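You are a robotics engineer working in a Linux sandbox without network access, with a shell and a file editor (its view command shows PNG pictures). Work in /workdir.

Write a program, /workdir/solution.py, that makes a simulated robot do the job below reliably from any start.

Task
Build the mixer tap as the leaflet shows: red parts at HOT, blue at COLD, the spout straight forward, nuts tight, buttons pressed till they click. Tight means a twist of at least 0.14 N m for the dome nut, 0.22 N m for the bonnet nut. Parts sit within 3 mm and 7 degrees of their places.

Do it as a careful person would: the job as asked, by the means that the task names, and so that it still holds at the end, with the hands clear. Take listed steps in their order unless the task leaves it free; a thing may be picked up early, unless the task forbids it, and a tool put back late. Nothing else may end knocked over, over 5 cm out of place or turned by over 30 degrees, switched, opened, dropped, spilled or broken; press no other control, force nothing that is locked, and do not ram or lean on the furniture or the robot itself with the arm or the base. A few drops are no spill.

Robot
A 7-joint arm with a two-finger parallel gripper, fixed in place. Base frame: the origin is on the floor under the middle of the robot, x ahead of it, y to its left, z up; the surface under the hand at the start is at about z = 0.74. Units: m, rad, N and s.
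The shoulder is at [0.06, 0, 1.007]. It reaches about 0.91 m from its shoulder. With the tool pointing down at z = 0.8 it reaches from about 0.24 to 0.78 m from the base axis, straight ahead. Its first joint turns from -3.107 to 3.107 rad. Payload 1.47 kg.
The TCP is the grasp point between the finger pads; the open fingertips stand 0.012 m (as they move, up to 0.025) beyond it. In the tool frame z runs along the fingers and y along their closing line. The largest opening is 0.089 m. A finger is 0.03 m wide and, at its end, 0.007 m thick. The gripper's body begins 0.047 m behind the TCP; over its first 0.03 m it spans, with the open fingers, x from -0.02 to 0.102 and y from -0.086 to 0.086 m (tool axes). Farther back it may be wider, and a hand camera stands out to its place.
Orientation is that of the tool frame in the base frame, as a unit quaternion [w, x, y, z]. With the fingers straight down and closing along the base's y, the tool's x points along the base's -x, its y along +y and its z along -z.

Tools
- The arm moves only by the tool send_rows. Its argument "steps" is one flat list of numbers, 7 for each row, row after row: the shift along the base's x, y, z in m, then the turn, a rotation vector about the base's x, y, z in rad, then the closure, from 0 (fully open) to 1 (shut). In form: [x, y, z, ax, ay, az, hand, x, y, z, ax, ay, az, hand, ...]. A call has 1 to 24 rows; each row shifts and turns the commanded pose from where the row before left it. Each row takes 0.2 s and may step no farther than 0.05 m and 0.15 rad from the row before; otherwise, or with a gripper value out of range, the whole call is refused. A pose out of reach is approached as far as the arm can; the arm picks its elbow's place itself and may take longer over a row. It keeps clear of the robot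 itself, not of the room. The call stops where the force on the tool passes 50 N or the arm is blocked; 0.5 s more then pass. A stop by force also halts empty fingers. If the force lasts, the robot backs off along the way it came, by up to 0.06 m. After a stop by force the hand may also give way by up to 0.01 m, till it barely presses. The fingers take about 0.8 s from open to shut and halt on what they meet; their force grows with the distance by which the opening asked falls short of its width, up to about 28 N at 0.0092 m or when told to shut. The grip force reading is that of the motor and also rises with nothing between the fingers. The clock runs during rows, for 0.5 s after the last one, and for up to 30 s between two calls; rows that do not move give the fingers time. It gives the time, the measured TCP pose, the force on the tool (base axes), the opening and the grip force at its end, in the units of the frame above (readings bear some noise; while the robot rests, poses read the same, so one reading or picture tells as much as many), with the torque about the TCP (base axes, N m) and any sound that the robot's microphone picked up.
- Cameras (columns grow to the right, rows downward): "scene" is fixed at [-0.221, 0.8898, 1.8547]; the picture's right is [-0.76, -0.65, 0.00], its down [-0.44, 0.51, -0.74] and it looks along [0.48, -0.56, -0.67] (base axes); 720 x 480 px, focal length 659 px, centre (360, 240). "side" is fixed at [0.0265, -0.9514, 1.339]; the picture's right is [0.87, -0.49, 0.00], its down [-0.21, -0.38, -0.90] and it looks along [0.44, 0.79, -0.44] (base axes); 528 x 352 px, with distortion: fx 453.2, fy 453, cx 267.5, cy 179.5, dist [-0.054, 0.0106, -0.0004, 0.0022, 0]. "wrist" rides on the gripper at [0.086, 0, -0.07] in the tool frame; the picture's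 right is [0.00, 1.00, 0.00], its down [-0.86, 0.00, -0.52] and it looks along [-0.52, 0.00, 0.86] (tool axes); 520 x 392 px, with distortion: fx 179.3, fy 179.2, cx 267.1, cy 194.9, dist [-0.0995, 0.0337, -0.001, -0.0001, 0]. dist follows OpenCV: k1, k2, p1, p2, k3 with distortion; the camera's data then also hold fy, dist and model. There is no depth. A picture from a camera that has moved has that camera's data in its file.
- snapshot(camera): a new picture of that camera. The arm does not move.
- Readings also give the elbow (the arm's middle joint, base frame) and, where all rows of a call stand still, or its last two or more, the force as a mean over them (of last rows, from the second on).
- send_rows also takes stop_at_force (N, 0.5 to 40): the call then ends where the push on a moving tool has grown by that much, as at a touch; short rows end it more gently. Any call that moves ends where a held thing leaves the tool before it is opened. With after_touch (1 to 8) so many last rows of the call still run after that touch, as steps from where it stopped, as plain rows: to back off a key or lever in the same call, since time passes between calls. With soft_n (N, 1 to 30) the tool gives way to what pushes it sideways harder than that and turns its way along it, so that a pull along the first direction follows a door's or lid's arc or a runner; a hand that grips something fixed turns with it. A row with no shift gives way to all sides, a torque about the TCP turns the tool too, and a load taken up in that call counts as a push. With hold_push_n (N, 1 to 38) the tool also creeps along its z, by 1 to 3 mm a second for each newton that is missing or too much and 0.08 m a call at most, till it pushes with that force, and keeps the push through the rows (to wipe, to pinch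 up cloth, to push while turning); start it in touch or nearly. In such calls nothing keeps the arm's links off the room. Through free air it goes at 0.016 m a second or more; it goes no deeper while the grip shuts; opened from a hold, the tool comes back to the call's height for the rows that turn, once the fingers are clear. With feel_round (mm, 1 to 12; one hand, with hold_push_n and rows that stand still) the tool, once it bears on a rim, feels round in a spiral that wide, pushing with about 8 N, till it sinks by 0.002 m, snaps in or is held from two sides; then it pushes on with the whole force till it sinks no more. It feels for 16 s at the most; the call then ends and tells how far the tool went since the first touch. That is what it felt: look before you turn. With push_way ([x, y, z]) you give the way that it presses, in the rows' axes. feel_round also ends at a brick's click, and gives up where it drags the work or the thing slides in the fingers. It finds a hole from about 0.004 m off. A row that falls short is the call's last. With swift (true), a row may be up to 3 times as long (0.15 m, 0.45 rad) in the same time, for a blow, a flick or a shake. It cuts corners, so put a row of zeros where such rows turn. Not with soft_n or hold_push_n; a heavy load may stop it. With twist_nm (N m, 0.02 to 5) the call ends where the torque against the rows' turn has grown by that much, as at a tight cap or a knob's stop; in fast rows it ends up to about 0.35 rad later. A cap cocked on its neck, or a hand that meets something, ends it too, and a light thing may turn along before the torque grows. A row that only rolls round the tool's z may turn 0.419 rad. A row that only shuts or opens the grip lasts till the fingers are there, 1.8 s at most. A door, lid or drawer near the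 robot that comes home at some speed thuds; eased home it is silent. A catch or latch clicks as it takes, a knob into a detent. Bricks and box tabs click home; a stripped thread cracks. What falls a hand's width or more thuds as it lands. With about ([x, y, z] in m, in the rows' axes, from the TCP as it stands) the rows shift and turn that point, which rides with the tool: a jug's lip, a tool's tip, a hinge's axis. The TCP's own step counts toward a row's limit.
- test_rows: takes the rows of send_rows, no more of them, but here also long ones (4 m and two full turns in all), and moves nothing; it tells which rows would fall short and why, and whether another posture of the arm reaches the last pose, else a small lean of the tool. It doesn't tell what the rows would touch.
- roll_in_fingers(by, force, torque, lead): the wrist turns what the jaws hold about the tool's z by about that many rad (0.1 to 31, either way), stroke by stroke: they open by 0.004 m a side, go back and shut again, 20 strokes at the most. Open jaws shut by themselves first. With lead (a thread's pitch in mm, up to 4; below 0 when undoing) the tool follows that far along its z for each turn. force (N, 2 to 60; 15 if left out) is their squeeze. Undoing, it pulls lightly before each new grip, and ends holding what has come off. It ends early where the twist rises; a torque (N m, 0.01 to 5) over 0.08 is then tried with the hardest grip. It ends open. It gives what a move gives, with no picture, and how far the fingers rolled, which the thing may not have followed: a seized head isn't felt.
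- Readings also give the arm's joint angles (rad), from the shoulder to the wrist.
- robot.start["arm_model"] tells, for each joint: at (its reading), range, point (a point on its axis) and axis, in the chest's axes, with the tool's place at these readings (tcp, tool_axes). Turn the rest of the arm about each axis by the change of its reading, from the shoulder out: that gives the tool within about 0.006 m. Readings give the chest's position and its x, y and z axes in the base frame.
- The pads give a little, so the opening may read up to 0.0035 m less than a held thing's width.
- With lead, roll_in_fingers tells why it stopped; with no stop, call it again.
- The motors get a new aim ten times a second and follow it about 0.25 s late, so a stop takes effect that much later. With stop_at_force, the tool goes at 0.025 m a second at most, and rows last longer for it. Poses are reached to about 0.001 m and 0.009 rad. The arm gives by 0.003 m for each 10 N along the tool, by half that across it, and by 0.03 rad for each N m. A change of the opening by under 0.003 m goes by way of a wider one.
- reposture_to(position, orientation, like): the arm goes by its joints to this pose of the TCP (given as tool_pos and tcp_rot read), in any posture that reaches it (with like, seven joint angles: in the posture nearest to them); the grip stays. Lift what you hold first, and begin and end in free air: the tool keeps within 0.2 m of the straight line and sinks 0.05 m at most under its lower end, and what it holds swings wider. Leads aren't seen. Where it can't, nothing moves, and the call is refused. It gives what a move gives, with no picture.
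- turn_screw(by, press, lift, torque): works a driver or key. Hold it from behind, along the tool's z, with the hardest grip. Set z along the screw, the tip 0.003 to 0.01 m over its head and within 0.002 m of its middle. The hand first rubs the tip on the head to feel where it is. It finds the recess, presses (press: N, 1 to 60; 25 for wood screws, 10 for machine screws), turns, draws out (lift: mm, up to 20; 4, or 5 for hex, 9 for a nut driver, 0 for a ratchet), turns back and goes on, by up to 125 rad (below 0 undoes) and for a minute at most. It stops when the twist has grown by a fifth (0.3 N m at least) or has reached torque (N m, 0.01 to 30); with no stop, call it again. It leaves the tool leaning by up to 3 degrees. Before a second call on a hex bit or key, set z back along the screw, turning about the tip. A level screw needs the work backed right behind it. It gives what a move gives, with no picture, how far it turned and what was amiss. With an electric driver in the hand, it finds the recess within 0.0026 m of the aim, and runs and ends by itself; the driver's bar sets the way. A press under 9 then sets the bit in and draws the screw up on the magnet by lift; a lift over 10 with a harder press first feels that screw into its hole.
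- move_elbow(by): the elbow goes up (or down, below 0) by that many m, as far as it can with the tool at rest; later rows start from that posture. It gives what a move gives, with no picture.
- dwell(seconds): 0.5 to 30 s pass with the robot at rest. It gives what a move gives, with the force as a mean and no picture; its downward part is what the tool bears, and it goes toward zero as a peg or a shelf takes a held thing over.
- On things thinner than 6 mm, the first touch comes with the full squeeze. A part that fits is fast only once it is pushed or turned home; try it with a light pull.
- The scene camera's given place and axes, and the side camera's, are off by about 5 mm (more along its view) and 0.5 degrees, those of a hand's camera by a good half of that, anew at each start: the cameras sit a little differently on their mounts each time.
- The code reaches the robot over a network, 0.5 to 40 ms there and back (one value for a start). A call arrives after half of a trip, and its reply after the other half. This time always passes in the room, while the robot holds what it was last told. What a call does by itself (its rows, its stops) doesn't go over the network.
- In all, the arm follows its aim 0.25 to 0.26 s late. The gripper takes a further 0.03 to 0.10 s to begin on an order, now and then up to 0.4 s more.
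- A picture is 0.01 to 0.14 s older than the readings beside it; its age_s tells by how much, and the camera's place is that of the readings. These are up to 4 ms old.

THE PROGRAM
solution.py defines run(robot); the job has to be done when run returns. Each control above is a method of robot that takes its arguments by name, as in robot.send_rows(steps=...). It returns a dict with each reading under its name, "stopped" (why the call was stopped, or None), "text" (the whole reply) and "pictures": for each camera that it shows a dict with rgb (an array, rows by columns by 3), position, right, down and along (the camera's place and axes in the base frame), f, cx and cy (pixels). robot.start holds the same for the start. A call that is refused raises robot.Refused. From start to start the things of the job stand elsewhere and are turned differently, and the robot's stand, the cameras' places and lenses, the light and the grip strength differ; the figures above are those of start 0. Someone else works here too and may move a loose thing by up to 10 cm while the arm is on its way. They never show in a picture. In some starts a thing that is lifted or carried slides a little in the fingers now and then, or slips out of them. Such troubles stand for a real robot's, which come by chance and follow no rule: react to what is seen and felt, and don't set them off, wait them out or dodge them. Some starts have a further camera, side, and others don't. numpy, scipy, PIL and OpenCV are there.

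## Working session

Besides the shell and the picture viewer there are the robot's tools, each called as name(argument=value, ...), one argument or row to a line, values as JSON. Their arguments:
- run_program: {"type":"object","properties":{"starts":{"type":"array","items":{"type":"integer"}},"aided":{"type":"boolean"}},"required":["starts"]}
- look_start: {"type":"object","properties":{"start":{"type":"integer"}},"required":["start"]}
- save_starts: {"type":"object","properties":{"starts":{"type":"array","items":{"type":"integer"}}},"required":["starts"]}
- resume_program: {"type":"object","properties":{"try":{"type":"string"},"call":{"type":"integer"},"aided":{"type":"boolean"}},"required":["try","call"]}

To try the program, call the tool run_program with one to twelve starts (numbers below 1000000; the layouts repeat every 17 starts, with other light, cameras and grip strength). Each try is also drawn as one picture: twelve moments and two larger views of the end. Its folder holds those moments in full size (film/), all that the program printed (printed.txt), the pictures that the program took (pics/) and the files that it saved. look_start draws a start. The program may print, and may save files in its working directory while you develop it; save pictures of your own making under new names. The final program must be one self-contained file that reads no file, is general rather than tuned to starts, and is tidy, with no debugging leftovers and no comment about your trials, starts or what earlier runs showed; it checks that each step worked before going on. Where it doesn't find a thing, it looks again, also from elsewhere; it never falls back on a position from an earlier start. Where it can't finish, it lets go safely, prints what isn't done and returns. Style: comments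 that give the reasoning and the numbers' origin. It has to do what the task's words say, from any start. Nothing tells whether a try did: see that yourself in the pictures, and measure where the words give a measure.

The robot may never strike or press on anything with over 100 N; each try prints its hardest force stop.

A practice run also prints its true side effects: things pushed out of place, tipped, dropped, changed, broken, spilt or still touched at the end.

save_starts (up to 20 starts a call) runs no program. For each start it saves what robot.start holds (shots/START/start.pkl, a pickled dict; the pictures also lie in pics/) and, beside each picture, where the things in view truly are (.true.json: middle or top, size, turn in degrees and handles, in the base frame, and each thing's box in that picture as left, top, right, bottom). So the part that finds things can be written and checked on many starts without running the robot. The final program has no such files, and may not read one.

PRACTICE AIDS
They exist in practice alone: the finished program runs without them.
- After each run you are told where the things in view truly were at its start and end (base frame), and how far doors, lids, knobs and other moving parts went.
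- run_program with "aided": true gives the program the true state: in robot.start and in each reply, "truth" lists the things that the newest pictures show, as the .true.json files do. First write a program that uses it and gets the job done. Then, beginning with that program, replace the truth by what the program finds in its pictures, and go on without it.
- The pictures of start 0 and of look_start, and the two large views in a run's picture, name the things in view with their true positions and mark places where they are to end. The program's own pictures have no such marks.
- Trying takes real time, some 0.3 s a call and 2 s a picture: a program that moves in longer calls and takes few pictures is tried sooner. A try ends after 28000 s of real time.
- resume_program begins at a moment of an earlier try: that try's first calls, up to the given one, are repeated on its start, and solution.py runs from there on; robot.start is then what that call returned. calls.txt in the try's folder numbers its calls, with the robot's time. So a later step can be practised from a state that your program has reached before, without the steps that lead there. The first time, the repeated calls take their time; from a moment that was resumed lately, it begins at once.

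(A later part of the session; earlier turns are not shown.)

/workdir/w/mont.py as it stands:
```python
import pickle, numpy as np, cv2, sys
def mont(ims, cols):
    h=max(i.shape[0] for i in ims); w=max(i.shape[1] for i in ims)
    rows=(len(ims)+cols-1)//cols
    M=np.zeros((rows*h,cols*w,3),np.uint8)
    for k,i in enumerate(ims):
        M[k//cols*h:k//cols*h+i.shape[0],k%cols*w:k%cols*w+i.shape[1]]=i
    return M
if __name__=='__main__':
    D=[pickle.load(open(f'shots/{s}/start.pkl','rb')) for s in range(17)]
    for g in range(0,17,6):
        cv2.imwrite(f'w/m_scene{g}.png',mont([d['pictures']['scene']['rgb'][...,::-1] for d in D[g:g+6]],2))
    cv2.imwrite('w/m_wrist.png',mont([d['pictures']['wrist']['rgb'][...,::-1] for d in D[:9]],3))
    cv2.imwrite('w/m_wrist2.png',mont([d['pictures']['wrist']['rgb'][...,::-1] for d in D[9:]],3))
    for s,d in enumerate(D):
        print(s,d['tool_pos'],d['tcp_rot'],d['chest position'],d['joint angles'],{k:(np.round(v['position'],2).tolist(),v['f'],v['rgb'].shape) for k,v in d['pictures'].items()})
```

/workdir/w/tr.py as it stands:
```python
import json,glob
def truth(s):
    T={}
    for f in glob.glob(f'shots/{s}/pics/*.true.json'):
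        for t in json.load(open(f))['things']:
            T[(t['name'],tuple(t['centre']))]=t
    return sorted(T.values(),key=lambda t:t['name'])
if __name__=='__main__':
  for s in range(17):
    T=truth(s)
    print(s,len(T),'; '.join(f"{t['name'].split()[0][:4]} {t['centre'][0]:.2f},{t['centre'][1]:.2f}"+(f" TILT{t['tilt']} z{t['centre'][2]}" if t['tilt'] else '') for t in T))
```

View /workdir/runs/002_start1/pics/000_scene.png

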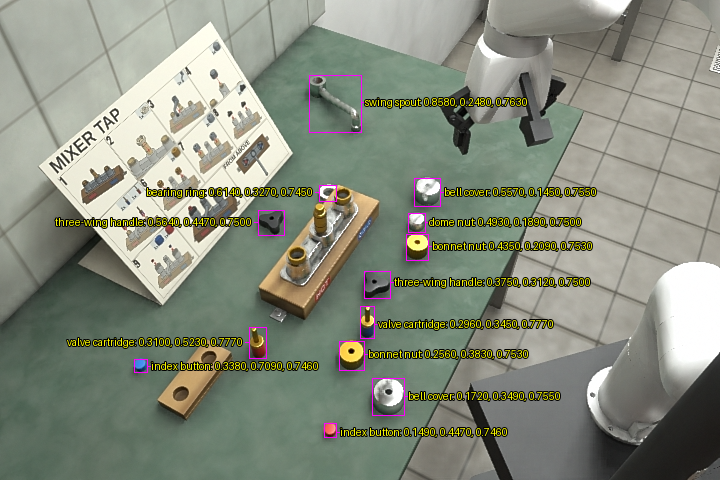

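```bash
cd /workdir; python3 -c "
import sys; sys.path.insert(0,'w')
from tr import *
for t in truth(4): print(t)
for t in truth(1): print(t)
"; ls runs runs/*
```

```text
{'name': 'bearing ring', 'centre': [0.652, -0.192, 0.745], 'size': [0.037, 0.037, 0.01], 'yaw': -119.0, 'tilt': 0, 'foot_top_z': [0.74, 0.75], 'box': [409, 155, 425, 170]}
{'name': 'bell cover', 'centre': [0.361, -0.332, 0.755], 'size': [0.049, 0.049, 0.03], 'yaw': 179.0, 'tilt': 0, 'foot_top_z': [0.74, 0.77], 'box': [320, 238, 344, 265]}
{'name': 'bell cover', 'centre': [0.359, -0.694, 0.755], 'size': [0.049, 0.049, 0.03], 'yaw': 83.0, 'tilt': 0, 'foot_top_z': [0.74, 0.77], 'box': [408, 389, 438, 422]}
{'name': 'bonnet nut', 'centre': [0.39, -0.159, 0.753], 'size': [0.039, 0.039, 0.026], 'yaw': -107.0, 'tilt': 0, 'foot_top_z': [0.74, 0.766], 'box': [301, 180, 319, 200]}
{'name': 'bonnet nut', 'centre': [0.478, -0.471, 0.753], 'size': [0.039, 0.039, 0.026], 'yaw': 49.0, 'tilt': 0, 'foot_top_z': [0.74, 0.766], 'box': [405, 268, 426, 291]}
{'name': 'cartridge block', 'centre': [0.595, -0.01, 0.751], 'size': [0.12, 0.05, 0.022], 'yaw': -90.0, 'tilt': 0, 'foot_top_z': [0.74, 0.762], 'box': [340, 101, 380, 143]}
{'name': 'dome nut', 'centre': [0.359, -0.467, 0.75], 'size': [0.032, 0.032, 0.021], 'yaw': 103.0, 'tilt': 0, 'foot_top_z': [0.74, 0.761], 'box': [353, 294, 370, 313]}
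{'name': 'index button', 'centre': [0.463, 0.11, 0.746], 'size': [0.018, 0.018, 0.012], 'yaw': -25.0, 'tilt': 0, 'foot_top_z': [0.74, 0.752], 'box': [289, 107, 296, 115]}
{'name': 'index button', 'centre': [0.637, 0.149, 0.746], 'size': [0.018, 0.018, 0.012], 'yaw': -72.0, 'tilt': 0, 'foot_top_z': [0.74, 0.752], 'box': [343, 79, 349, 86]}
{'name': 'swing spout', 'centre': [0.557, -0.596, 0.763], 'size': [0.037, 0.179, 0.047], 'yaw': -50.0, 'tilt': 0, 'foot_top_z': [0.74, 0.787], 'box': [467, 270, 505, 356]}
{'name': 'three-wing handle', 'centre': [0.448, -0.325, 0.75], 'size': [0.043, 0.049, 0.02], 'yaw': -137.0, 'tilt': 0, 'foot_top_z': [0.74, 0.76], 'box': [359, 222, 381, 244]}
{'name': 'three-wing handle', 'centre': [0.409, -0.583, 0.75], 'size': [0.043, 0.049, 0.02], 'yaw': 106.0, 'tilt': 0, 'foot_top_z': [0.74, 0.76], 'box': [405, 331, 431, 358]}
{'name': 'valve cartridge', 'centre': [0.373, -0.034, 0.777], 'size': [0.022, 0.022, 0.074], 'yaw': -134.0, 'tilt': 0, 'foot_top_z': [0.74, 0.814], 'box': [275, 137, 286, 164]}
{'name': 'valve cartridge', 'centre': [0.651, -0.138, 0.777], 'size': [0.022, 0.022, 0.074], 'yaw': 19.0, 'tilt': 0, 'foot_top_z': [0.74, 0.814], 'box': [400, 126, 410, 153]}
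{'name': 'bearing ring', 'centre': [0.614, 0.327, 0.745], 'size': [0.037, 0.037, 0.01], 'yaw': 22.0, 'tilt': 0, 'foot_top_z': [0.74, 0.75], 'box': [319, 185, 336, 201]}
{'name': 'bell cover', 'centre': [0.172, 0.349, 0.755], 'size': [0.049, 0.049, 0.03], 'yaw': 83.0, 'tilt': 0, 'foot_top_z': [0.74, 0.77], 'box': [372, 378, 404, 415]}
{'name': 'bell cover', 'centre': [0.557, 0.145, 0.755], 'size': [0.049, 0.049, 0.03], 'yaw': 6.0, 'tilt': 0, 'foot_top_z': [0.74, 0.77], 'box': [414, 178, 440, 206]}
{'name': 'bonnet nut', 'centre': [0.256, 0.383, 0.753], 'size': [0.039, 0.039, 0.026], 'yaw': -52.0, 'tilt': 0, 'foot_top_z': [0.74, 0.766], 'box': [339, 341, 364, 370]}
{'name': 'bonnet nut', 'centre': [0.435, 0.209, 0.753], 'size': [0.039, 0.039, 0.026], 'yaw': 136.0, 'tilt': 0, 'foot_top_z': [0.74, 0.766], 'box': [406, 234, 428, 260]}
{'name': 'dome nut', 'centre': [0.493, 0.189, 0.75], 'size': [0.032, 0.032, 0.021], 'yaw': 113.0, 'tilt': 0, 'foot_top_z': [0.74, 0.761], 'box': [408, 213, 425, 232]}
{'name': 'index button', 'centre': [0.149, 0.447, 0.746], 'size': [0.018, 0.018, 0.012], 'yaw': 158.0, 'tilt': 0, 'foot_top_z': [0.74, 0.752], 'box': [324, 423, 336, 437]}
{'name': 'index button', 'centre': [0.338, 0.709, 0.746], 'size': [0.018, 0.018, 0.012], 'yaw': -106.0, 'tilt': 0, 'foot_top_z': [0.74, 0.752], 'box': [134, 359, 147, 372]}
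{'name': 'swing spout', 'centre': [0.858, 0.248, 0.763], 'size': [0.037, 0.179, 0.047], 'yaw': -72.0, 'tilt': 0, 'foot_top_z': [0.74, 0.787], 'box': [309, 75, 361, 132]}
{'name': 'three-wing handle', 'centre': [0.375, 0.312, 0.75], 'size': [0.043, 0.049, 0.02], 'yaw': 129.0, 'tilt': 0, 'foot_top_z': [0.74, 0.76], 'box': [364, 271, 390, 298]}
{'name': 'three-wing handle', 'centre': [0.564, 0.447, 0.75], 'size': [0.043, 0.049, 0.02], 'yaw': -176.0, 'tilt': 0, 'foot_top_z': [0.74, 0.76], 'box': [258, 210, 284, 235]}
{'name': 'valve cartridge', 'centre': [0.31, 0.523, 0.777], 'size': [0.022, 0.022, 0.074], 'yaw': 36.0, 'tilt': 0, 'foot_top_z': [0.74, 0.814], 'box': [249, 327, 266, 358]}
{'name': 'valve cartridge', 'centre': [0.296, 0.345, 0.777], 'size': [0.022, 0.022, 0.074], 'yaw': 120.0, 'tilt': 0, 'foot_top_z': [0.74, 0.814], 'box': [360, 306, 374, 338]}
runs:
002_start1

runs/002_start1:
pics
```

```bash
cd /workdir; python3 -c "
import pickle,cv2,numpy as np
d=pickle.load(open('shots/5/start.pkl','rb'))
im=d['pictures']['scene']['rgb'][...,::-1]
src=np.float32([[16,140],[170,18],[260,153],[157,297]])
H=cv2.getPerspectiveTransform(src,np.float32([[0,0],[1300,0],[1300,1000],[0,1000]]))
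cv2.imwrite('w/leaf.png',cv2.warpPerspective(im,H,(1300,1000),flags=cv2.INTER_CUBIC))
"
```

```text
(no output)
```

View /workdir/w/leaf.png

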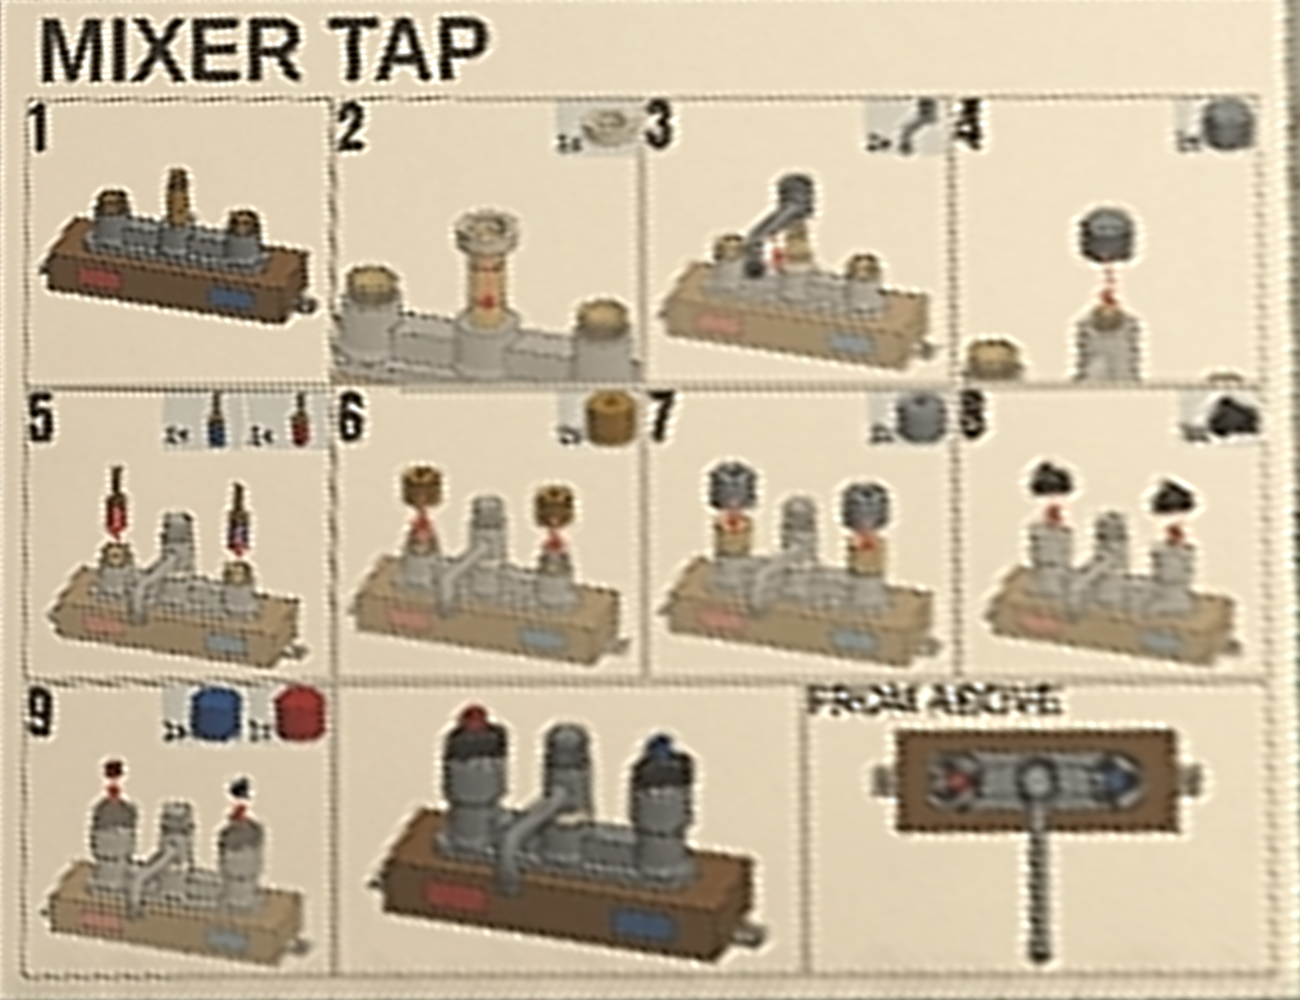

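```bash
cd /workdir; cat > w/geo.py <<'E'
import numpy as np, cv2, pickle
from scipy.spatial.transform import Rotation as Rot
class Cam:
    def __init__(s,p):
        s.rgb=p.get('rgb'); s.pos=np.array(p['position'],float)
        R=np.array([p['right'],p['down'],p['along']],float).T
        u,_,vt=np.linalg.svd(R); s.R=u@vt
        s.fx=p['f']; s.fy=p.get('fy',p['f']); s.cx=p['cx']; s.cy=p['cy']
        s.dist=np.array(p.get('dist',np.zeros(5)),float)
        s.K=np.array([[s.fx,0,s.cx],[0,s.fy,s.cy],[0,0,1]])
    def proj(s,P):
        q=(np.asarray(P,float)-s.pos)@s.R
        x=q[...,0]/q[...,2]; y=q[...,1]/q[...,2]; r2=x*x+y*y
        k1,k2,p1,p2,k3=s.dist
        g=1+r2*(k1+r2*(k2+r2*k3))
        return np.stack([s.fx*(x*g+2*p1*x*y+p2*(r2+2*x*x))+s.cx, s.fy*(y*g+p1*(r2+2*y*y)+2*p2*x*y)+s.cy],-1)
    def ray(s,uv):
        uv=np.asarray(uv,float)
        n=cv2.undistortPointsIter(uv.reshape(-1,1,2),s.K,s.dist,None,None,(3,50,1e-9)).reshape(uv.shape)
        d=np.concatenate([n,np.ones(n.shape[:-1]+(1,))],-1)@s.R.T
        return d/np.linalg.norm(d,axis=-1,keepdims=True)
    def onz(s,uv,z):
        d=s.ray(uv); return s.pos+d*((z-s.pos[2])/d[...,2])[...,None]
def tri(obs):
    A=np.zeros((3,3));b=np.zeros(3)
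    for c,uv in obs:
        d=c.ray(uv); M=np.eye(3)-np.outer(d,d); A+=M;b+=M@c.pos
    return np.linalg.solve(A,b)
E
python3 -c "
import sys; sys.path.insert(0,'w')
from geo import *
d=pickle.load(open('shots/0/start.pkl','rb'))
S,D,W=[Cam(d['pictures'][k]) for k in ('scene','side','wrist')]
print(tri([(S,(189,170)),(D,(300,76)),(W,(425,311))]))
print(tri([(S,(320,97)),(D,(396,115)),(W,(261,313))]))
print(S.onz((364,204),0.745),S.onz((249,288),0.745))
print(tri([(S,(367,233)),(W,(335,160))]))
print(S.onz((344,261),0.82),S.onz((388,228),0.82), S.onz((257,332),0.762))
cv2.imwrite('w/t.png',cv2.resize(W.rgb[...,::-1],None,fx=2.5,fy=2.5,interpolation=cv2.INTER_CUBIC))
"
```

```text
[0.81735111 0.2515274  1.00925926]
[ 0.82583685 -0.16756015  0.99945815]
[ 0.66507359 -0.15446041  0.745     ] [0.66639679 0.25500021 0.745     ]
[0.50287336 0.00848617 0.8347781 ]
[0.50675802 0.10090663 0.82      ] [ 0.50279876 -0.05220655  0.82      ] [0.54276447 0.34133079 0.762     ]
```

View /workdir/w/t.png

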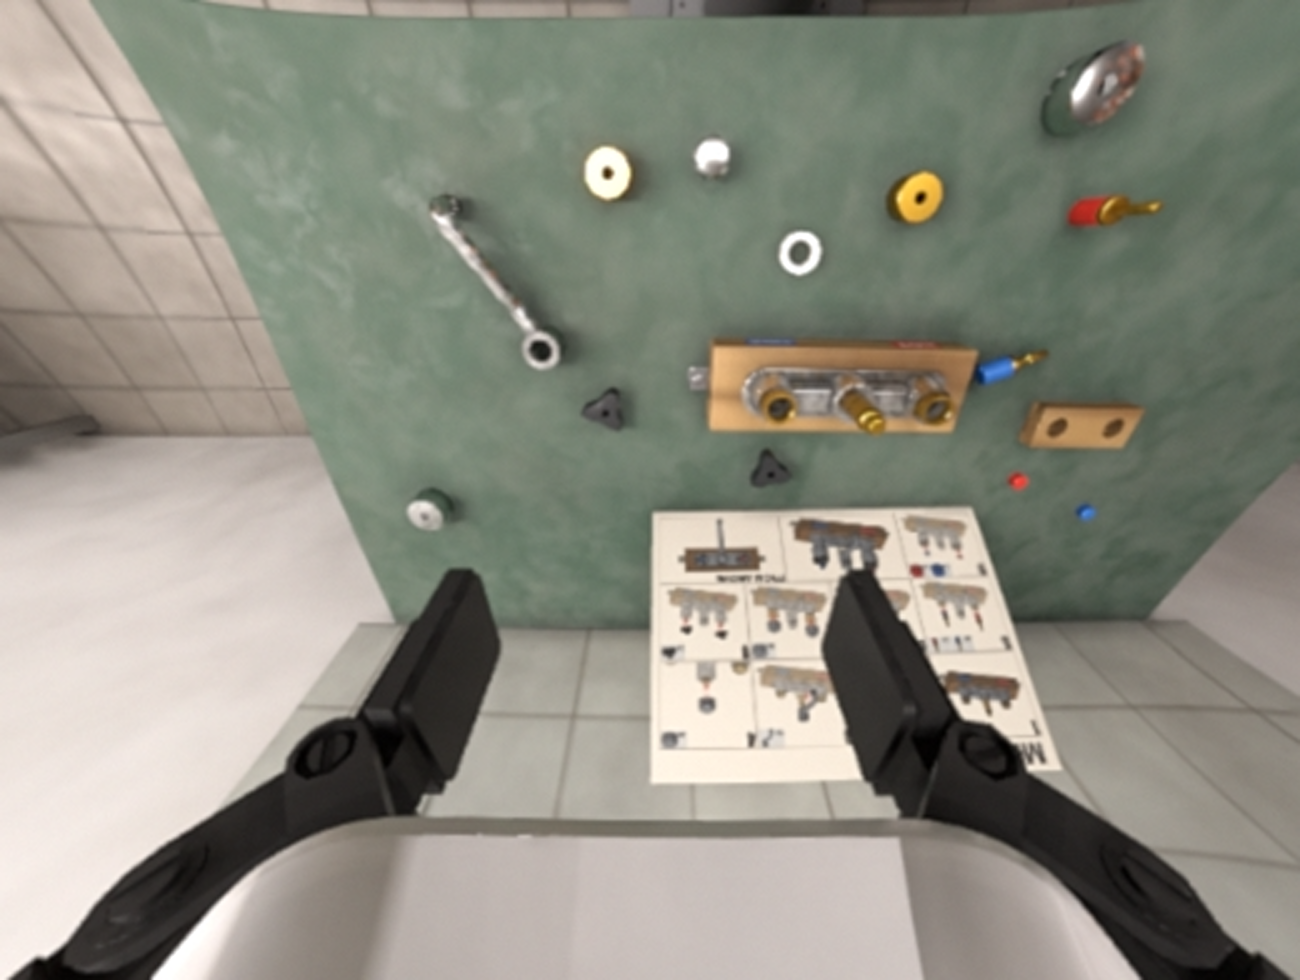

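```bash
cd /workdir; cat > w/base.py <<'E'
import numpy as np, cv2, pickle, time
from scipy.spatial.transform import Rotation as Rot
def quat(q): return Rot.from_quat([q[1],q[2],q[3],q[0]])
DOWN=Rot.from_matrix(np.diag([-1.,1,-1]))
def down(yaw,pitch=0): return Rot.from_euler('z',yaw)*Rot.from_euler('y',-pitch)*DOWN
class Arm:
    def __init__(s,robot):
        s.r=robot; s.last=robot.start; s.hand=0.; s.log=[]
    @property
    def p(s): return np.array(s.last['tool_pos'],float)
    @property
    def R(s): return quat(s.last['tcp_rot'])
    def note(s,tag,r):
        s.last=r if 'tool_pos' in r else s.last
        print(tag,'|',r['text'].replace('\n','; '))
        s.log.append((tag,r))
        return r
    def call(s,name,**k): return s.note(name+str(k),getattr(s.r,name)(**k))
    def rows(s,rows,**k):
        s.hand=rows[-1][6]
        return s.note('rows%d %s'%(len(rows),k),s.r.send_rows(steps=[float(v) for r in rows for v in r],**k))
    def go(s,p,R=None,hand=None,step=.045,**k):
        hand=s.hand if hand is None else hand
        while True:
            d=np.array(p)-s.p; a=np.zeros(3) if R is None else (R*s.R.inv()).as_rotvec()
            n=int(max(1,np.ceil(np.linalg.norm(d)/step),np.ceil(np.linalg.norm(a)/.14)))
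            r=s.rows([[*(d/n),*(a/n),hand]]*min(n,24),**k)
            if n<=24 or r['stopped']: return r
    def save(s): pickle.dump(s.log,open('log.pkl','wb'))
E
cat > w/e1.py <<'E'
def run(robot):
    A=Arm(robot)
    print(robot.start.keys())
    def camat(target,R,dist):
        al=R.apply([-0.5163,0,0.8565])
        c=np.array(target)-al*dist
        return c-R.apply([0.086,0,-0.07])
    R=down(0,0.45)
    for zz in (0.94,0.82):
        xx=0.665+(zz-0.745)*0.155/0.26
        for y in ((-0.08,0.04,0.17) if zz>0.9 else (0.17,0.04,-0.08)):
            r=A.go(camat([xx,y,zz],R,0.16) ,R)
            print(r.keys(), r['pictures'].keys())
            if 'wrist' not in r['pictures']: A.call('snapshot',camera='wrist')
    A.go([0.5,0.02,1.0],down(0))
    for y in (0.1,0.02,-0.055):
        A.go([0.52,y,0.89],down(0))
    A.go([0.56,0.02,0.9],down(0))
    A.go([0.5,0.02,1.0],down(0))
    A.save()
E
cat w/base.py w/e1.py > solution.py
```

```text
(no output)
```

run_program(
  starts=[0],
  aided=true,
)

```text
start 0: the program ran to its end; ended at 20 s after 18 calls; force stops 0; side effects: none; picture: runs/003_start0/film.png
truly, at the start (base frame, m): bearing ring middle [0.373, -0.023, 0.745], turned -122.0 degrees; swing spout middle [0.4, -0.312, 0.763], turned -59.0 degrees; valve cartridge middle [0.331, 0.245, 0.777], turned 58.0 degrees; bell cover middle [0.251, 0.197, 0.755], turned -134.0 degrees; three-wing handle middle [0.537, -0.215, 0.75], turned 34.0 degrees; valve cartridge middle [0.475, 0.228, 0.751], turned 22.0 degrees; bell cover middle [0.665, -0.454, 0.755], turned 13.0 degrees; three-wing handle middle [0.614, -0.031, 0.75], turned -46.0 degrees; dome nut middle [0.297, -0.111, 0.75], turned -69.0 degrees; bonnet nut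 middle [0.324, 0.074, 0.753], turned -176.0 degrees; index button middle [0.626, 0.301, 0.746], turned 144.0 degrees; bonnet nut middle [0.31, -0.201, 0.753], turned -142.0 degrees; index button middle [0.675, 0.421, 0.746], turned 32.0 degrees
truly, at the end (base frame, m): bearing ring middle [0.373, -0.023, 0.745], turned -122.0 degrees; swing spout middle [0.4, -0.312, 0.763], turned -59.0 degrees; valve cartridge middle [0.331, 0.245, 0.777], turned 58.0 degrees; bell cover middle [0.251, 0.197, 0.755], turned -134.0 degrees; three-wing handle middle [0.537, -0.215, 0.75], turned 34.0 degrees; valve cartridge middle [0.475, 0.228, 0.751], turned 22.0 degrees; bell cover middle [0.665, -0.454, 0.755], turned 13.0 degrees; three-wing handle middle [0.614, -0.031, 0.75], turned -46.0 degrees; dome nut middle [0.297, -0.111, 0.75], turned -69.0 degrees; bonnet nut middle [0.324, 0.074, 0.753], turned -176.0 degrees; index button middle [0.626, 0.301, 0.746], turned 144.0 degrees; bonnet nut middle [0.31, -0.201, 0.753], turned -142.0 degrees; index button middle [0.675, 0.421, 0.746], turned 32.0 degrees; tap leaflet middle [0.766, 0.044, 0.873], turned -89.0 degrees; cartridge block middle [0.545, 0.34, 0.751], turned -90.0 degrees
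784, 0.438, -1.927, 2.056, 0.429, 1.276, 2.827]; elbow: [0.0857, 0.1174, 1.2797]; joints allow a turn about the tool's z of: [0.698, -6.109]; chest position: [-0.0, 0.0001, 1.007]; chest axes: [[1.0, 0.0, 0.0], [0.0, 1.0, 0.0], [0.0, 0.0, 1.0]]
rows4 {} | time: 15.8; tool_pos: [0.5189, 0.1006, 0.8891]; tcp_rot: [-0.002, 0.001, 1.0, -0.004]; ft_force: [0.0, -0.6, 0.3]; moment: [0.04, -0.01, 0.0]; opening: 0.0885; grasp_force: 0.1; joint angles: [1.546, 0.597, -1.473, 2.117, 0.679, 1.075, 2.868]; elbow: [0.116, 0.1682, 1.2461]; joints allow a turn about the tool's z of: [0.349, -6.283]; chest position: [-0.0, 0.0001, 1.007]; chest axes: [[1.0, 0.0, 0.0], [0.0, 1.0, 0.0], [0.0, 0.0, 1.0]]
rows2 {} | time: 16.7; tool_pos: [0.5206, 0.0226, 0.8894]; tcp_rot: [0.002, 0.0, 1.0, 0.005]; ft_force: [0.6, -0.6, 0.2]; moment: [-0.04, 0.0, -0.01]; opening: 0.0885; grasp_force: 0.2; joint angles: [1.424, 0.543, -1.501, 2.161, 0.653, 1.042, 2.709]; elbow: [0.1327, 0.1437, 1.2559]; joints allow a turn about the tool's z of: [0.524, -6.109]; chest position: [-0.0, 0.0002, 1.007]; chest axes: [[1.0, 0.0, 0.0], [0.0, 1.0, -0.0001], [0.0, 0.0001, 1.0]]
rows2 {} | time: 17.6; tool_pos: [0.5188, -0.0562, 0.8914]; tcp_rot: [0.001, 0.0, 1.0, -0.001]; ft_force: [0.8, -0.6, -0.5]; moment: [-0.04, 0.01, 0.0]; opening: 0.0885; grasp_force: 0.1; joint angles: [1.253, 0.518, -1.492, 2.157, 0.613, 1.028, 2.569]; elbow: [0.157, 0.1259, 1.2594]; joints allow a turn about the tool's z of: [0.698, -5.934]; chest position: [-0.0, 0.0001, 1.007]; chest axes: [[1.0, 0.0, 0.0], [0.0, 1.0, 0.0], [0.0, 0.0, 1.0]]
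rows2 {} | time: 18.5; tool_pos: [0.5621, 0.0173, 0.9002]; tcp_rot: [0.001, 0.002, 1.0, -0.004]; ft_force: [-0.9, -0.1, 0.2]; moment: [0.07, -0.03, -0.02]; opening: 0.0885; grasp_force: 0.1; joint angles: [1.218, 0.6, -1.358, 1.984, 0.654, 1.11, 2.723]; elbow: [0.1699, 0.1449, 1.2408]; joints allow a turn about the tool's z of: [0.524, -6.109]; chest position: [-0.0, -0.0, 1.007]; chest axes: [[1.0, 0.0, 0.0], [0.0, 1.0, 0.0001], [0.0, -0.0001, 1.0]]
rows3 {} | time: 19.7; tool_pos: [0.5007, 0.0219, 1.0019]; tcp_rot: [0.001, -0.003, 1.0, 0.003]; ft_force: [0.1, 0.8, 0.1]; moment: [-0.01, 0.06, 0.0]; opening: 0.0885; grasp_force: 0.1; joint angles: [1.71, 0.525, -1.892, 2.04, 0.52, 1.319, 2.766]; elbow: [0.0921, 0.1377, 1.2683]; joints allow a turn about the tool's z of: [0.698, -6.109]; chest position: [-0.0, 0.0001, 1.007]; chest axes: [[1.0, 0.0, 0.0], [0.0, 1.0, 0.0], [0.0, 0.0, 1.0]]
```

```bash
cd /workdir; ls runs/003_start0 runs/003_start0/*/; head -c 5000 runs/003_start0/printed.txt; cat runs/003_start0/calls.txt | cut -c1-200
```

```text
runs/003_start0:
calls.txt
film
film.png
log.pkl
pics
printed.txt
solution.py

runs/003_start0/film/:
00_0s.png
01_0s.png
02_7s.png
03_7s.png
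04_7s.png
05_12s.png
06_12s.png
07_18s.png
08_18s.png
09_18s.png
10_20s.png
11_20s.png

runs/003_start0/pics/:
000_scene.json
000_scene.png
000_side.json
000_side.png
000_wrist.json
000_wrist.png
002_wrist.json
002_wrist.png
004_wrist.json
004_wrist.png
007_wrist.json
007_wrist.png
009_wrist.json
009_wrist.png
011_wrist.json
011_wrist.png
014_wrist.json
014_wrist.png
dict_keys(['stopped', 'text', 'time', 'tool_pos', 'tcp_rot', 'ft_force', 'moment', 'opening', 'grasp_force', 'joint angles', 'elbow', 'chest position', 'chest axes', 'truth', 'pictures', 'arm_model'])
rows8 {} | time: 2.9; tool_pos: [0.7563, -0.0789, 1.0006]; tcp_rot: [0.221, 0.0, 0.975, 0.0]; ft_force: [1.0, -0.5, -0.5]; moment: [-0.02, -0.06, -0.01]; opening: 0.0885; grasp_force: 0.0; joint angles: [-0.309, 0.48, 0.234, 1.475, -0.077, 0.756, 3.06]; elbow: [0.2376, -0.0425, 1.2427]; joints allow a turn about the tool's z of: [0.0, -6.283]; chest position: [-0.0, 0.0001, 1.007]; chest axes: [[1.0, 0.0, 0.0], [0.0, 1.0, 0.0], [0.0, 0.0, 1.0]]
dict_keys(['stopped', 'text', 'time', 'tool_pos', 'tcp_rot', 'ft_force', 'moment', 'opening', 'grasp_force', 'joint angles', 'elbow', "joints allow a turn about the tool's z of", 'chest position', 'chest axes', 'truth', 'pictures']) dict_keys([])
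snapshot{'camera': 'wrist'} | taken
rows3 {} | time: 4.8; tool_pos: [0.755, 0.0377, 1.0016]; tcp_rot: [0.225, 0.0, 0.974, -0.002]; ft_force: [1.2, -0.6, 0.1]; moment: [0.03, -0.01, 0.01]; opening: 0.0885; grasp_force: 0.1; joint angles: [0.4, 0.478, -0.424, 1.513, 0.241, 0.742, 3.063]; elbow: [0.2355, 0.0507, 1.2471]; joints allow a turn about the tool's z of: [0.349, -6.283]; chest position: [-0.0, 0.0001, 1.007]; chest axes: [[1.0, 0.0, 0.0], [0.0, 1.0, 0.0], [0.0, 0.0, 1.0]]
dict_keys(['stopped', 'text', 'time', 'tool_pos', 'tcp_rot', 'ft_force', 'moment', 'opening', 'grasp_force', 'joint angles', 'elbow', "joints allow a turn about the tool's z of", 'chest position', 'chest axes', 'truth', 'pictures']) dict_keys([])
snapshot{'camera': 'wrist'} | taken
rows3 {} | time: 6.6; tool_pos: [0.7554, 0.1688, 1.0023]; tcp_rot: [0.223, 0.0, 0.975, 0.001]; ft_force: [0.3, -0.2, 0.0]; moment: [-0.04, 0.0, -0.01]; opening: 0.0885; grasp_force: 0.0; joint angles: [0.922, 0.759, -0.993, 1.342, 0.665, 0.916, 3.063]; elbow: [0.23, 0.1525, 1.2005]; joints allow a turn about the tool's z of: [0.0, -6.283]; chest position: [-0.0, 0.0001, 1.007]; chest axes: [[1.0, 0.0, 0.0], [0.0, 1.0, 0.0], [0.0, 0.0, 1.0]]
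dict_keys(['stopped', 'text', 'time', 'tool_pos', 'tcp_rot', 'ft_force', 'moment', 'opening', 'grasp_force', 'joint angles', 'elbow', "joints allow a turn about the tool's z of", 'chest position', 'chest axes', 'truth', 'pictures']) dict_keys([])
snapshot{'camera': 'wrist'} | taken
rows4 {} | time: 8.7; tool_pos: [0.6834, 0.1735, 0.8832]; tcp_rot: [0.223, 0.0, 0.975, 0.0]; ft_force: [0.2, -0.1, 0.6]; moment: [-0.02, 0.01, 0.02]; opening: 0.0885; grasp_force: 0.0; joint angles: [1.133, 0.686, -0.946, 1.834, 0.761, 0.531, 2.969]; elbow: [0.1874, 0.1737, 1.2111]; joints allow a turn about the tool's z of: [0.175, -6.283]; chest position: [-0.0, 0.0001, 1.007]; chest axes: [[1.0, 0.0, 0.0], [0.0, 1.0, 0.0], [0.0, 0.0, 1.0]]
dict_keys(['stopped', 'text', 'time', 'tool_pos', 'tcp_rot', 'ft_force', 'moment', 'opening', 'grasp_force', 'joint angles', 'elbow', "joints allow a turn about the tool's z of", 'chest position', 'chest axes', 'truth', 'pictures']) dict_keys([])
snapshot{'camera': 'wrist'} | taken
rows3 {} | time: 10.6; tool_pos: [0.6825, 0.0405, 0.8821]; tcp_rot: [0.223, 0.0, 0.975, 0.001]; ft_force: [0.5, -0.1, 0.6]; moment: [0.0, 0.01, 0.01]; opening: 0.0885; grasp_force: 0.1; joint angles: [0.909, 0.565, -0.895, 1.946, 0.829, 0.478, 2.655]; elbow: [0.2046, 0.1224, 1.237]; joints allow a turn about the tool's z of: [0.524, -6.283]; chest position: [-0.0, 0.0001, 1.007]; chest axes: [[1.0, 0.0, 0.0], [0.0, 1.0, 0.0], [0.0, 0.0, 1.0]]
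dict_keys(['stopped', 'text', 'time', 'tool_pos', 'tcp_rot', 'ft_force', 'moment', 'opening', 'grasp_force', 'joint angles', 'elbow', "joints allow a turn about the tool's z of", 'chest position', 'chest axes', 'truth', 'pictures']) dict_keys([])
snapshot{'camera': 'wrist'} | taken
rows3 {} | time: 11.8; tool_pos: [0.6835, -0.0809, 0.8797]; tcp_rot: [0.223, 0.001, 0.975, 0.001]; ft_force: [-0.9, 0.5, -0.3]; moment: [-0.01, 0.02, 0.02]; opening: 0.0885; grasp_force: 0.1; joint angles: [0.642, 0.564, -0.853, 1.911, 0.935, 0.539, 2.361]; elbow: [0.2326, 0.0774, 1.2356]; joints allow a turn about the tool's z of: [0.873, -6.283]; chest position: [-0.0, -0.0, 1.007]; chest axes: [[1.0, -0.0001, 0.0], [0.0001, 1.0, 0.0], [0.0, 0.0, 1.0]]
dict_keys(['stopped', 'text', 'time', 'tool_pos', 'tcp_rot', 'ft_force', 'moment', 'opening', 'grasp_force', 'joint angles', 'elbow', "joints allow a turn about the tool's z of", 'chest position', 'chest axes', 'truth', 'pictures']) dict_keys([])
snapshot{'camera': 'wrist'} | taken
rows6 {} | time: 14.5; tool_pos: [0.4992, 0.0176, 1.0008]; tcp_rot: [0.0, -0.003, 1.0, 0.0]; ft_force: [-0.1, -0.7, 0.0]; moment: [0.01, -0.05, 0.01]; opening: 0.0885; grasp_force: 0.0; joint angles: [1.784, 0.438, -1.927, 2.056, 0.429, 1.276, 2.827]; elbow: [0.0857, 0.1174, 1.2797]; joints allow a turn about the tool's z of: [0.698, -6.109]; chest position: [-0.0, 0.0001, 1.007]; chest axes: [[1.0, 0.0,1 2.9 s send_rows
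2 2.9 s snapshot
3 4.8 s send_rows
4 4.8 s snapshot
5 6.6 s send_rows
6 6.6 s snapshot
7 8.7 s send_rows
8 8.7 s snapshot
9 10.6 s send_rows
10 10.6 s snapshot
11 11.8 s send_rows
12 11.8 s snapshot
13 14.5 s send_rows
14 15.8 s send_rows
15 16.7 s send_rows
16 17.6 s send_rows
17 18.5 s send_rows
18 19.7 s send_rows
```

```bash
cd /workdir; python3 -c "
import sys; sys.path.insert(0,'w')
from mont import *
import glob
fs=sorted(glob.glob('runs/003_start0/pics/*wrist.png'))[1:]
ims=[cv2.resize(cv2.imread(f)[::-1,::-1][90:392,60:460],None,fx=2,fy=2,interpolation=cv2.INTER_CUBIC) for f in fs]
cv2.imwrite('w/t.png',mont(ims,2))
"
```

```text
(no output)
```

View /workdir/w/t.png

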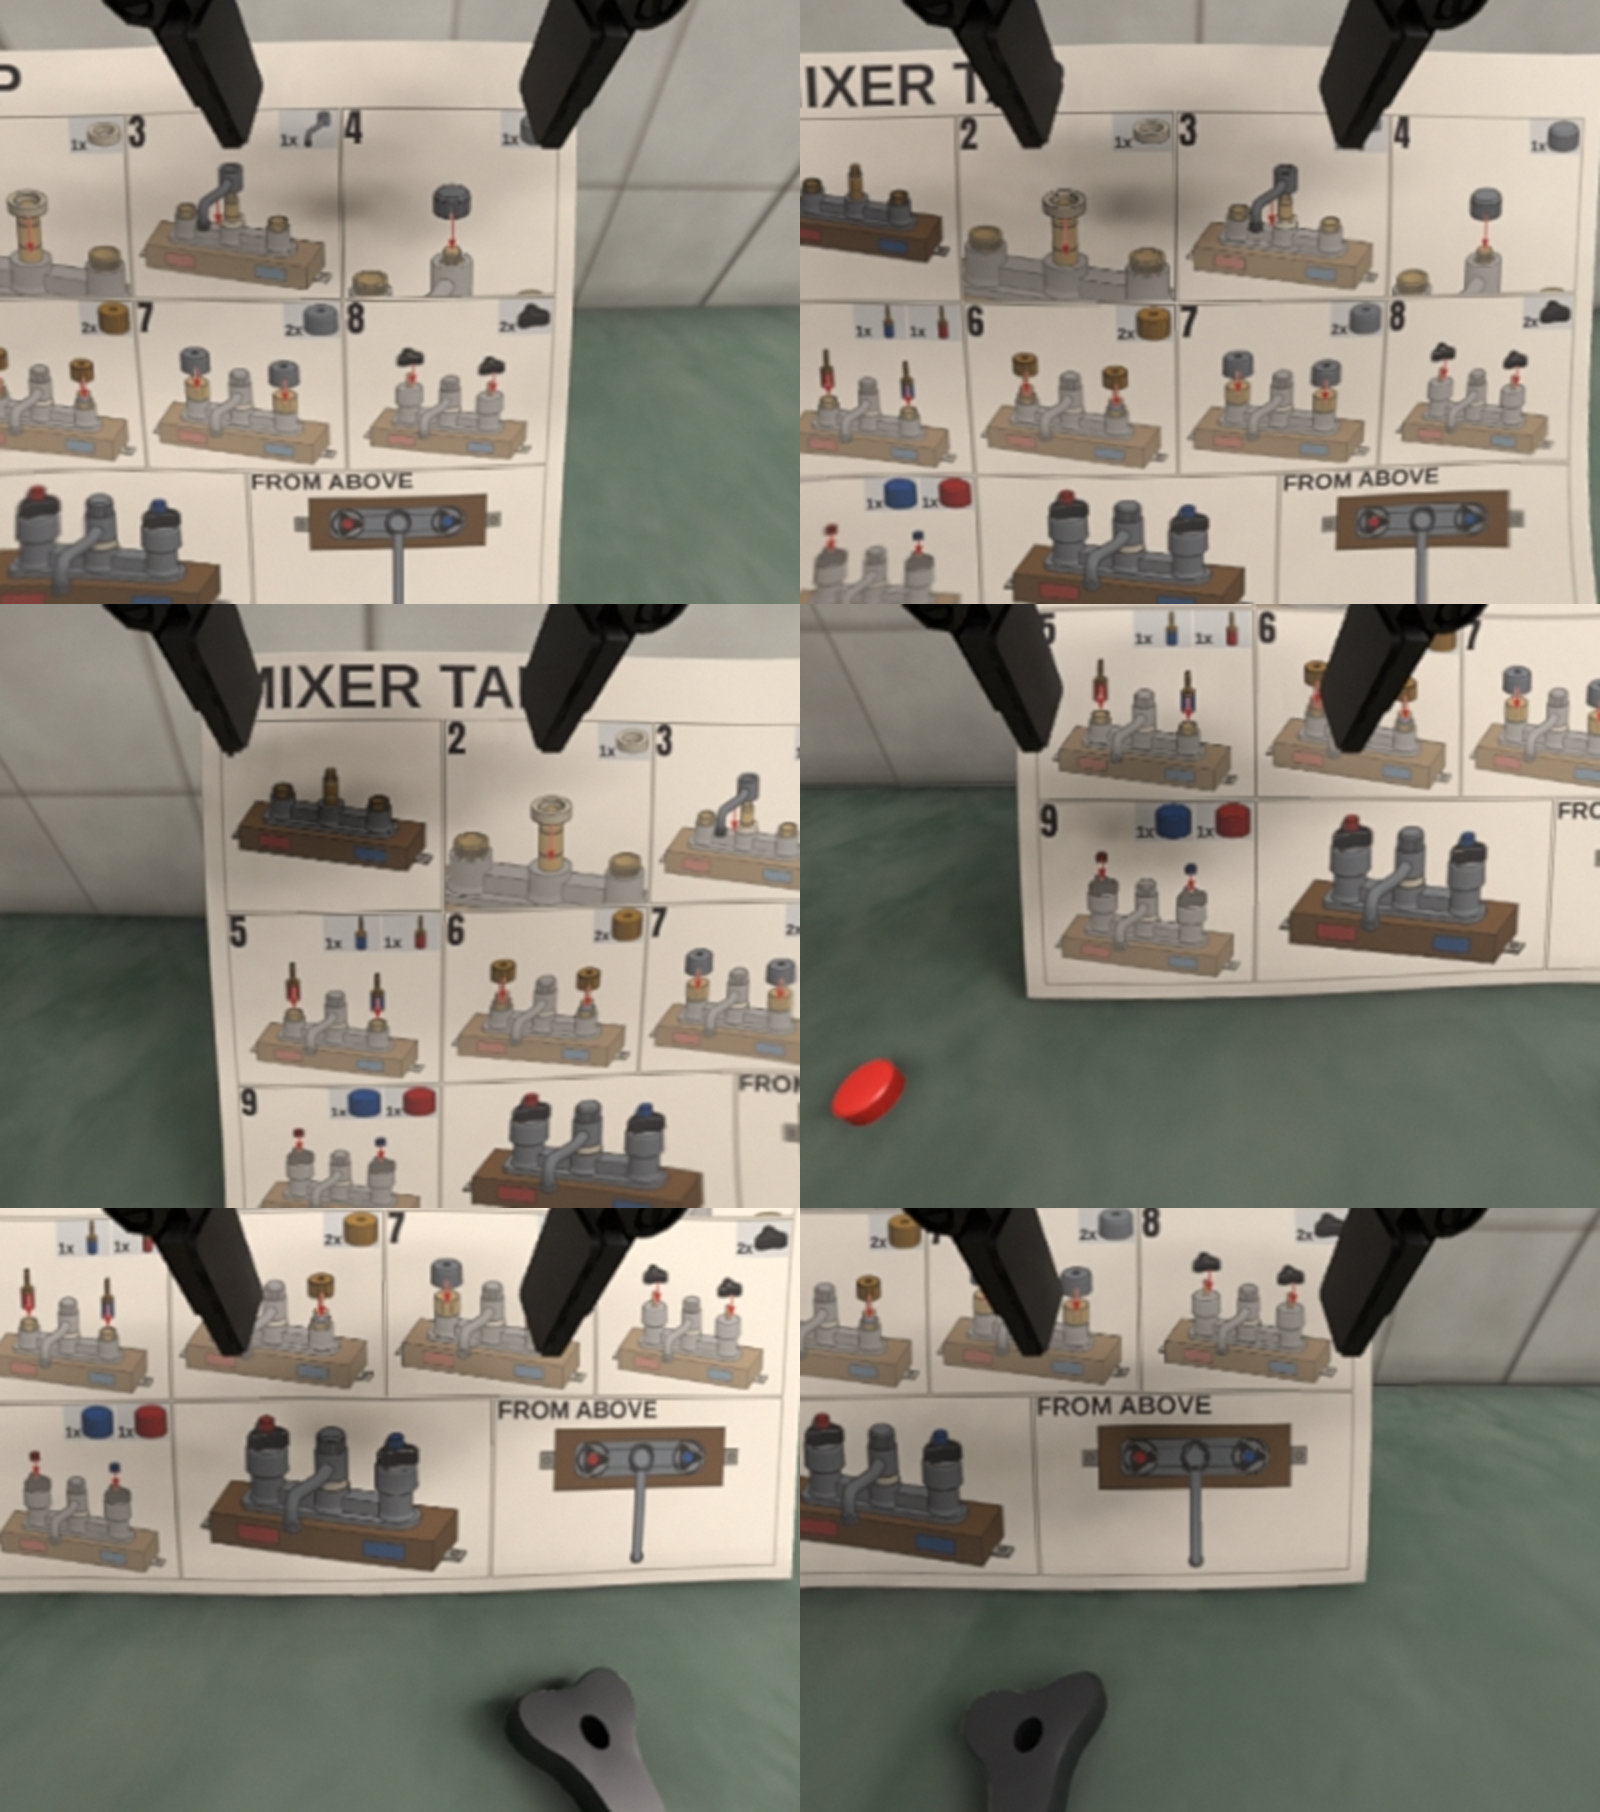

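```bash
cd /workdir; python3 -c "
import sys; sys.path.insert(0,'w')
from mont import *
a=cv2.imread('runs/003_start0/pics/014_wrist.png')[::-1,::-1][90:392,60:460]
b=cv2.imread('runs/003_start0/pics/011_wrist.png')[::-1,::-1][90:392,60:460]
cv2.imwrite('w/t.png',mont([cv2.resize(a[100:150,135:260],None,fx=9,fy=9,interpolation=cv2.INTER_LANCZOS4),cv2.resize(b[98:185,95:235],None,fx=8,fy=8,interpolation=cv2.INTER_LANCZOS4)],1))
"
```

```text
(no output)
```

View /workdir/w/t.png

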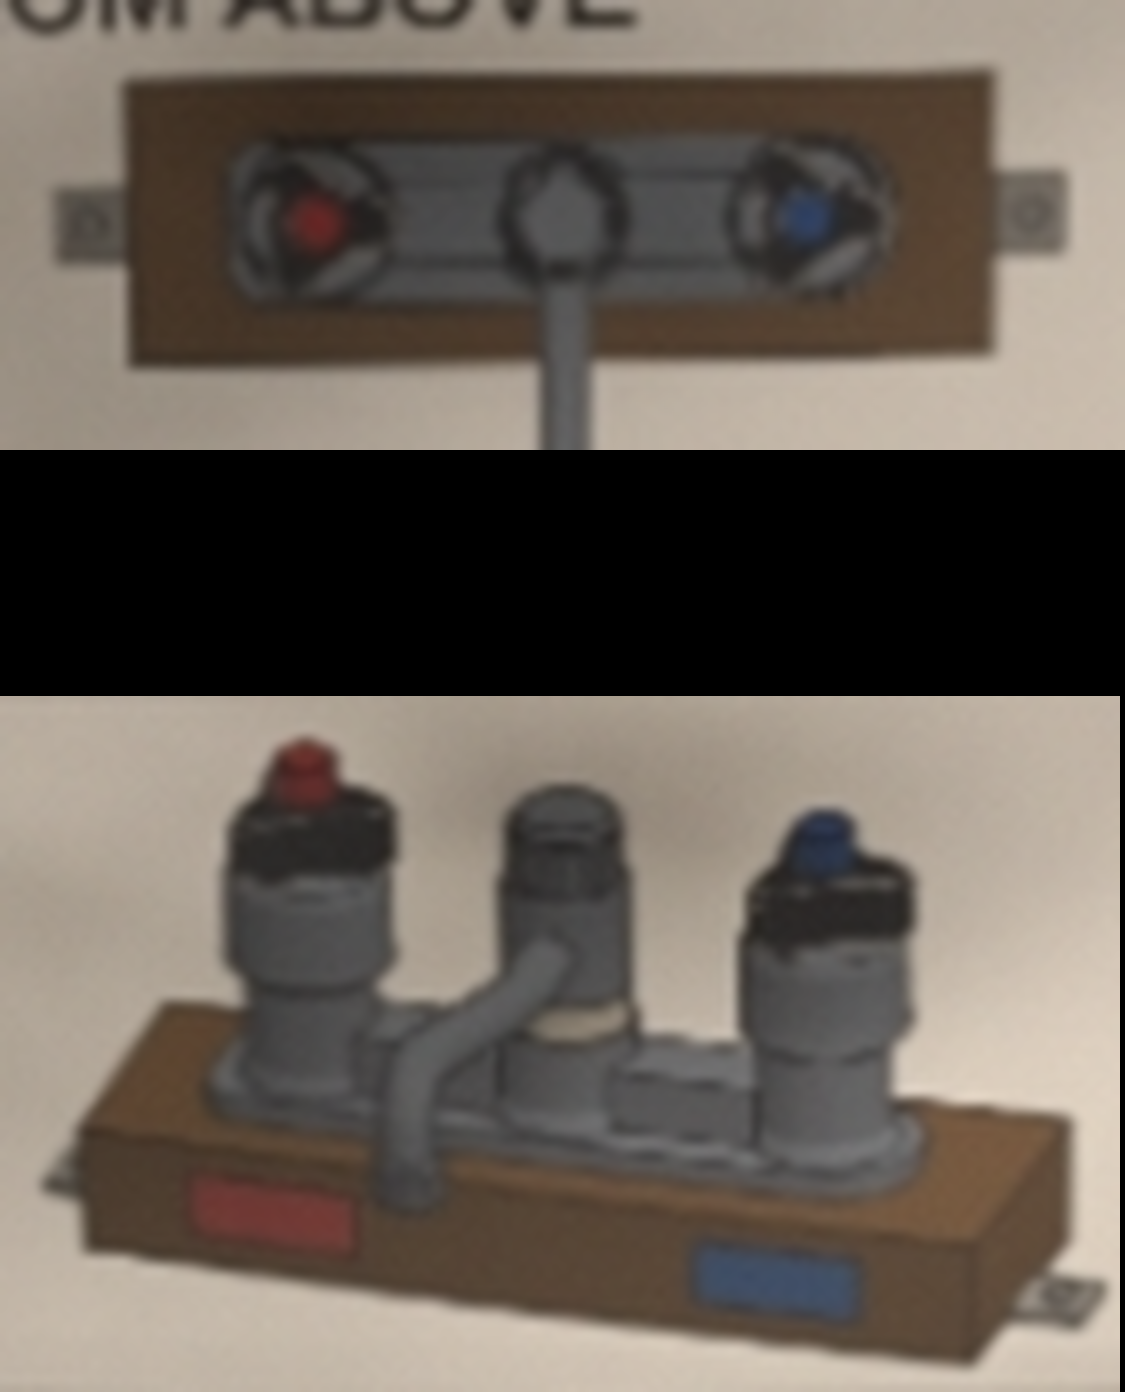

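```bash
cd /workdir; cat > w/base.py <<'E'
import numpy as np, cv2, pickle, time
from scipy.spatial.transform import Rotation as Rot
def quat(q): return Rot.from_quat([q[1],q[2],q[3],q[0]])
DOWN=Rot.from_matrix(np.diag([-1.,1,-1]))
def down(yaw,pitch=0): return Rot.from_euler('z',yaw)*Rot.from_euler('y',-pitch)*DOWN
def wrap(a): return (a+np.pi)%(2*np.pi)-np.pi
class Arm:
    def __init__(s,robot,verbose=True):
        s.r=robot; s.last=robot.start; s.hand=0.; s.log=[]; s.verbose=verbose
        s.cp=s.p; s.cR=s.R
    @property
    def p(s): return np.array(s.last['tool_pos'],float)
    @property
    def R(s): return quat(s.last['tcp_rot'])
    @property
    def yaw(s):
        y=s.R.apply([0,1,0]); return np.arctan2(-y[0],y[1])
    def note(s,tag,r):
        s.last=r if 'tool_pos' in r else s.last
        t=r['text'].split('\n')
        if s.verbose: print(len(s.log)+1,tag,'|','; '.join(x for x in t if not x.startswith(('chest','elbow','joints allow'))))
        s.log.append((tag,r))
        return r
    def call(s,name,**k): return s.note(name+str(k),getattr(s.r,name)(**k))
    def snap(s,c='wrist'): return s.call('snapshot',camera=c)
    def rows(s,rows,**k):
        s.hand=rows[-1][6]
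        return s.note('rows%d %s'%(len(rows),k),s.r.send_rows(steps=[float(v) for r in rows for v in r],**k))
    def go(s,p,yaw=None,pitch=0,hand=None,step=.045,settle=1,**k):
        hand=s.hand if hand is None else hand
        p=np.array(p,float); p0=s.p; R0=s.R; y0=s.yaw
        if yaw is None: yaw=y0
        az0=np.arctan2(p0[1],p0[0]-.06); az1=np.arctan2(p[1],p[0]-.06)
        q7=s.last['joint angles'][6]
        e=wrap(az0-y0+np.pi-q7)
        want=wrap(az1-yaw+np.pi)
        dy=(az1-az0)-(want-(q7+e))
        T0=(Rot.from_euler('z',-y0)*R0); T1=down(0,pitch)
        tv=(T1*T0.inv()).as_rotvec()
        n=int(max(1,np.ceil(np.linalg.norm(p-p0)/step),np.ceil(np.hypot(dy,np.linalg.norm(tv))/.14)))
        Rs=[Rot.from_euler('z',y0+dy*i/n)*Rot.from_rotvec(tv*i/n)*T0 for i in range(n+1)]
        rows=[[*((p-p0)/n),*(Rs[i+1]*Rs[i].inv()).as_rotvec(),hand] for i in range(n)]+[[0]*6+[hand]]*settle
        for i in range(0,len(rows),24):
            r=s.rows(rows[i:i+24],**k)
            if r['stopped']: break
        return r
    def save(s): pickle.dump(s.log,open('log.pkl','wb'))
E
cat > w/e2.py <<'E'
def run(robot):
    A=Arm(robot)
    c=np.array([0.505,0.024])
    A.go([*c,1.02],0.6); A.snap()
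    for y in (90,135,180,225,270,320):
        A.go([*c,1.02],np.radians(y)); A.snap()
    for y in (320,270,225,180,135,90,40):
        A.go([*c,0.90],np.radians(y)); A.snap()
    for dy in (0.076,-0.076):
        for y in (90,180,270):
            # camera straight over the seat
            yy=np.radians(y)
            A.go([c[0]+0.06*np.cos(yy),c[1]+dy+0.06*np.sin(yy),0.89],yy); A.snap()
    A.go([0.45,0.02,0.95],np.pi/2)
    for t in robot.start['truth']:
        x,y,z=t['centre']
        if x>0.6 : continue
        A.go([x,y,0.92],np.pi if x<0.5 else np.pi/2,settle=0)
        A.go([x,y,t['foot_top_z'][1]+0.035]); A.snap()
        A.go([x,y,0.92],settle=0)
    A.save()
E
cat w/base.py w/e2.py > solution.py
```

```text
(no output)
```

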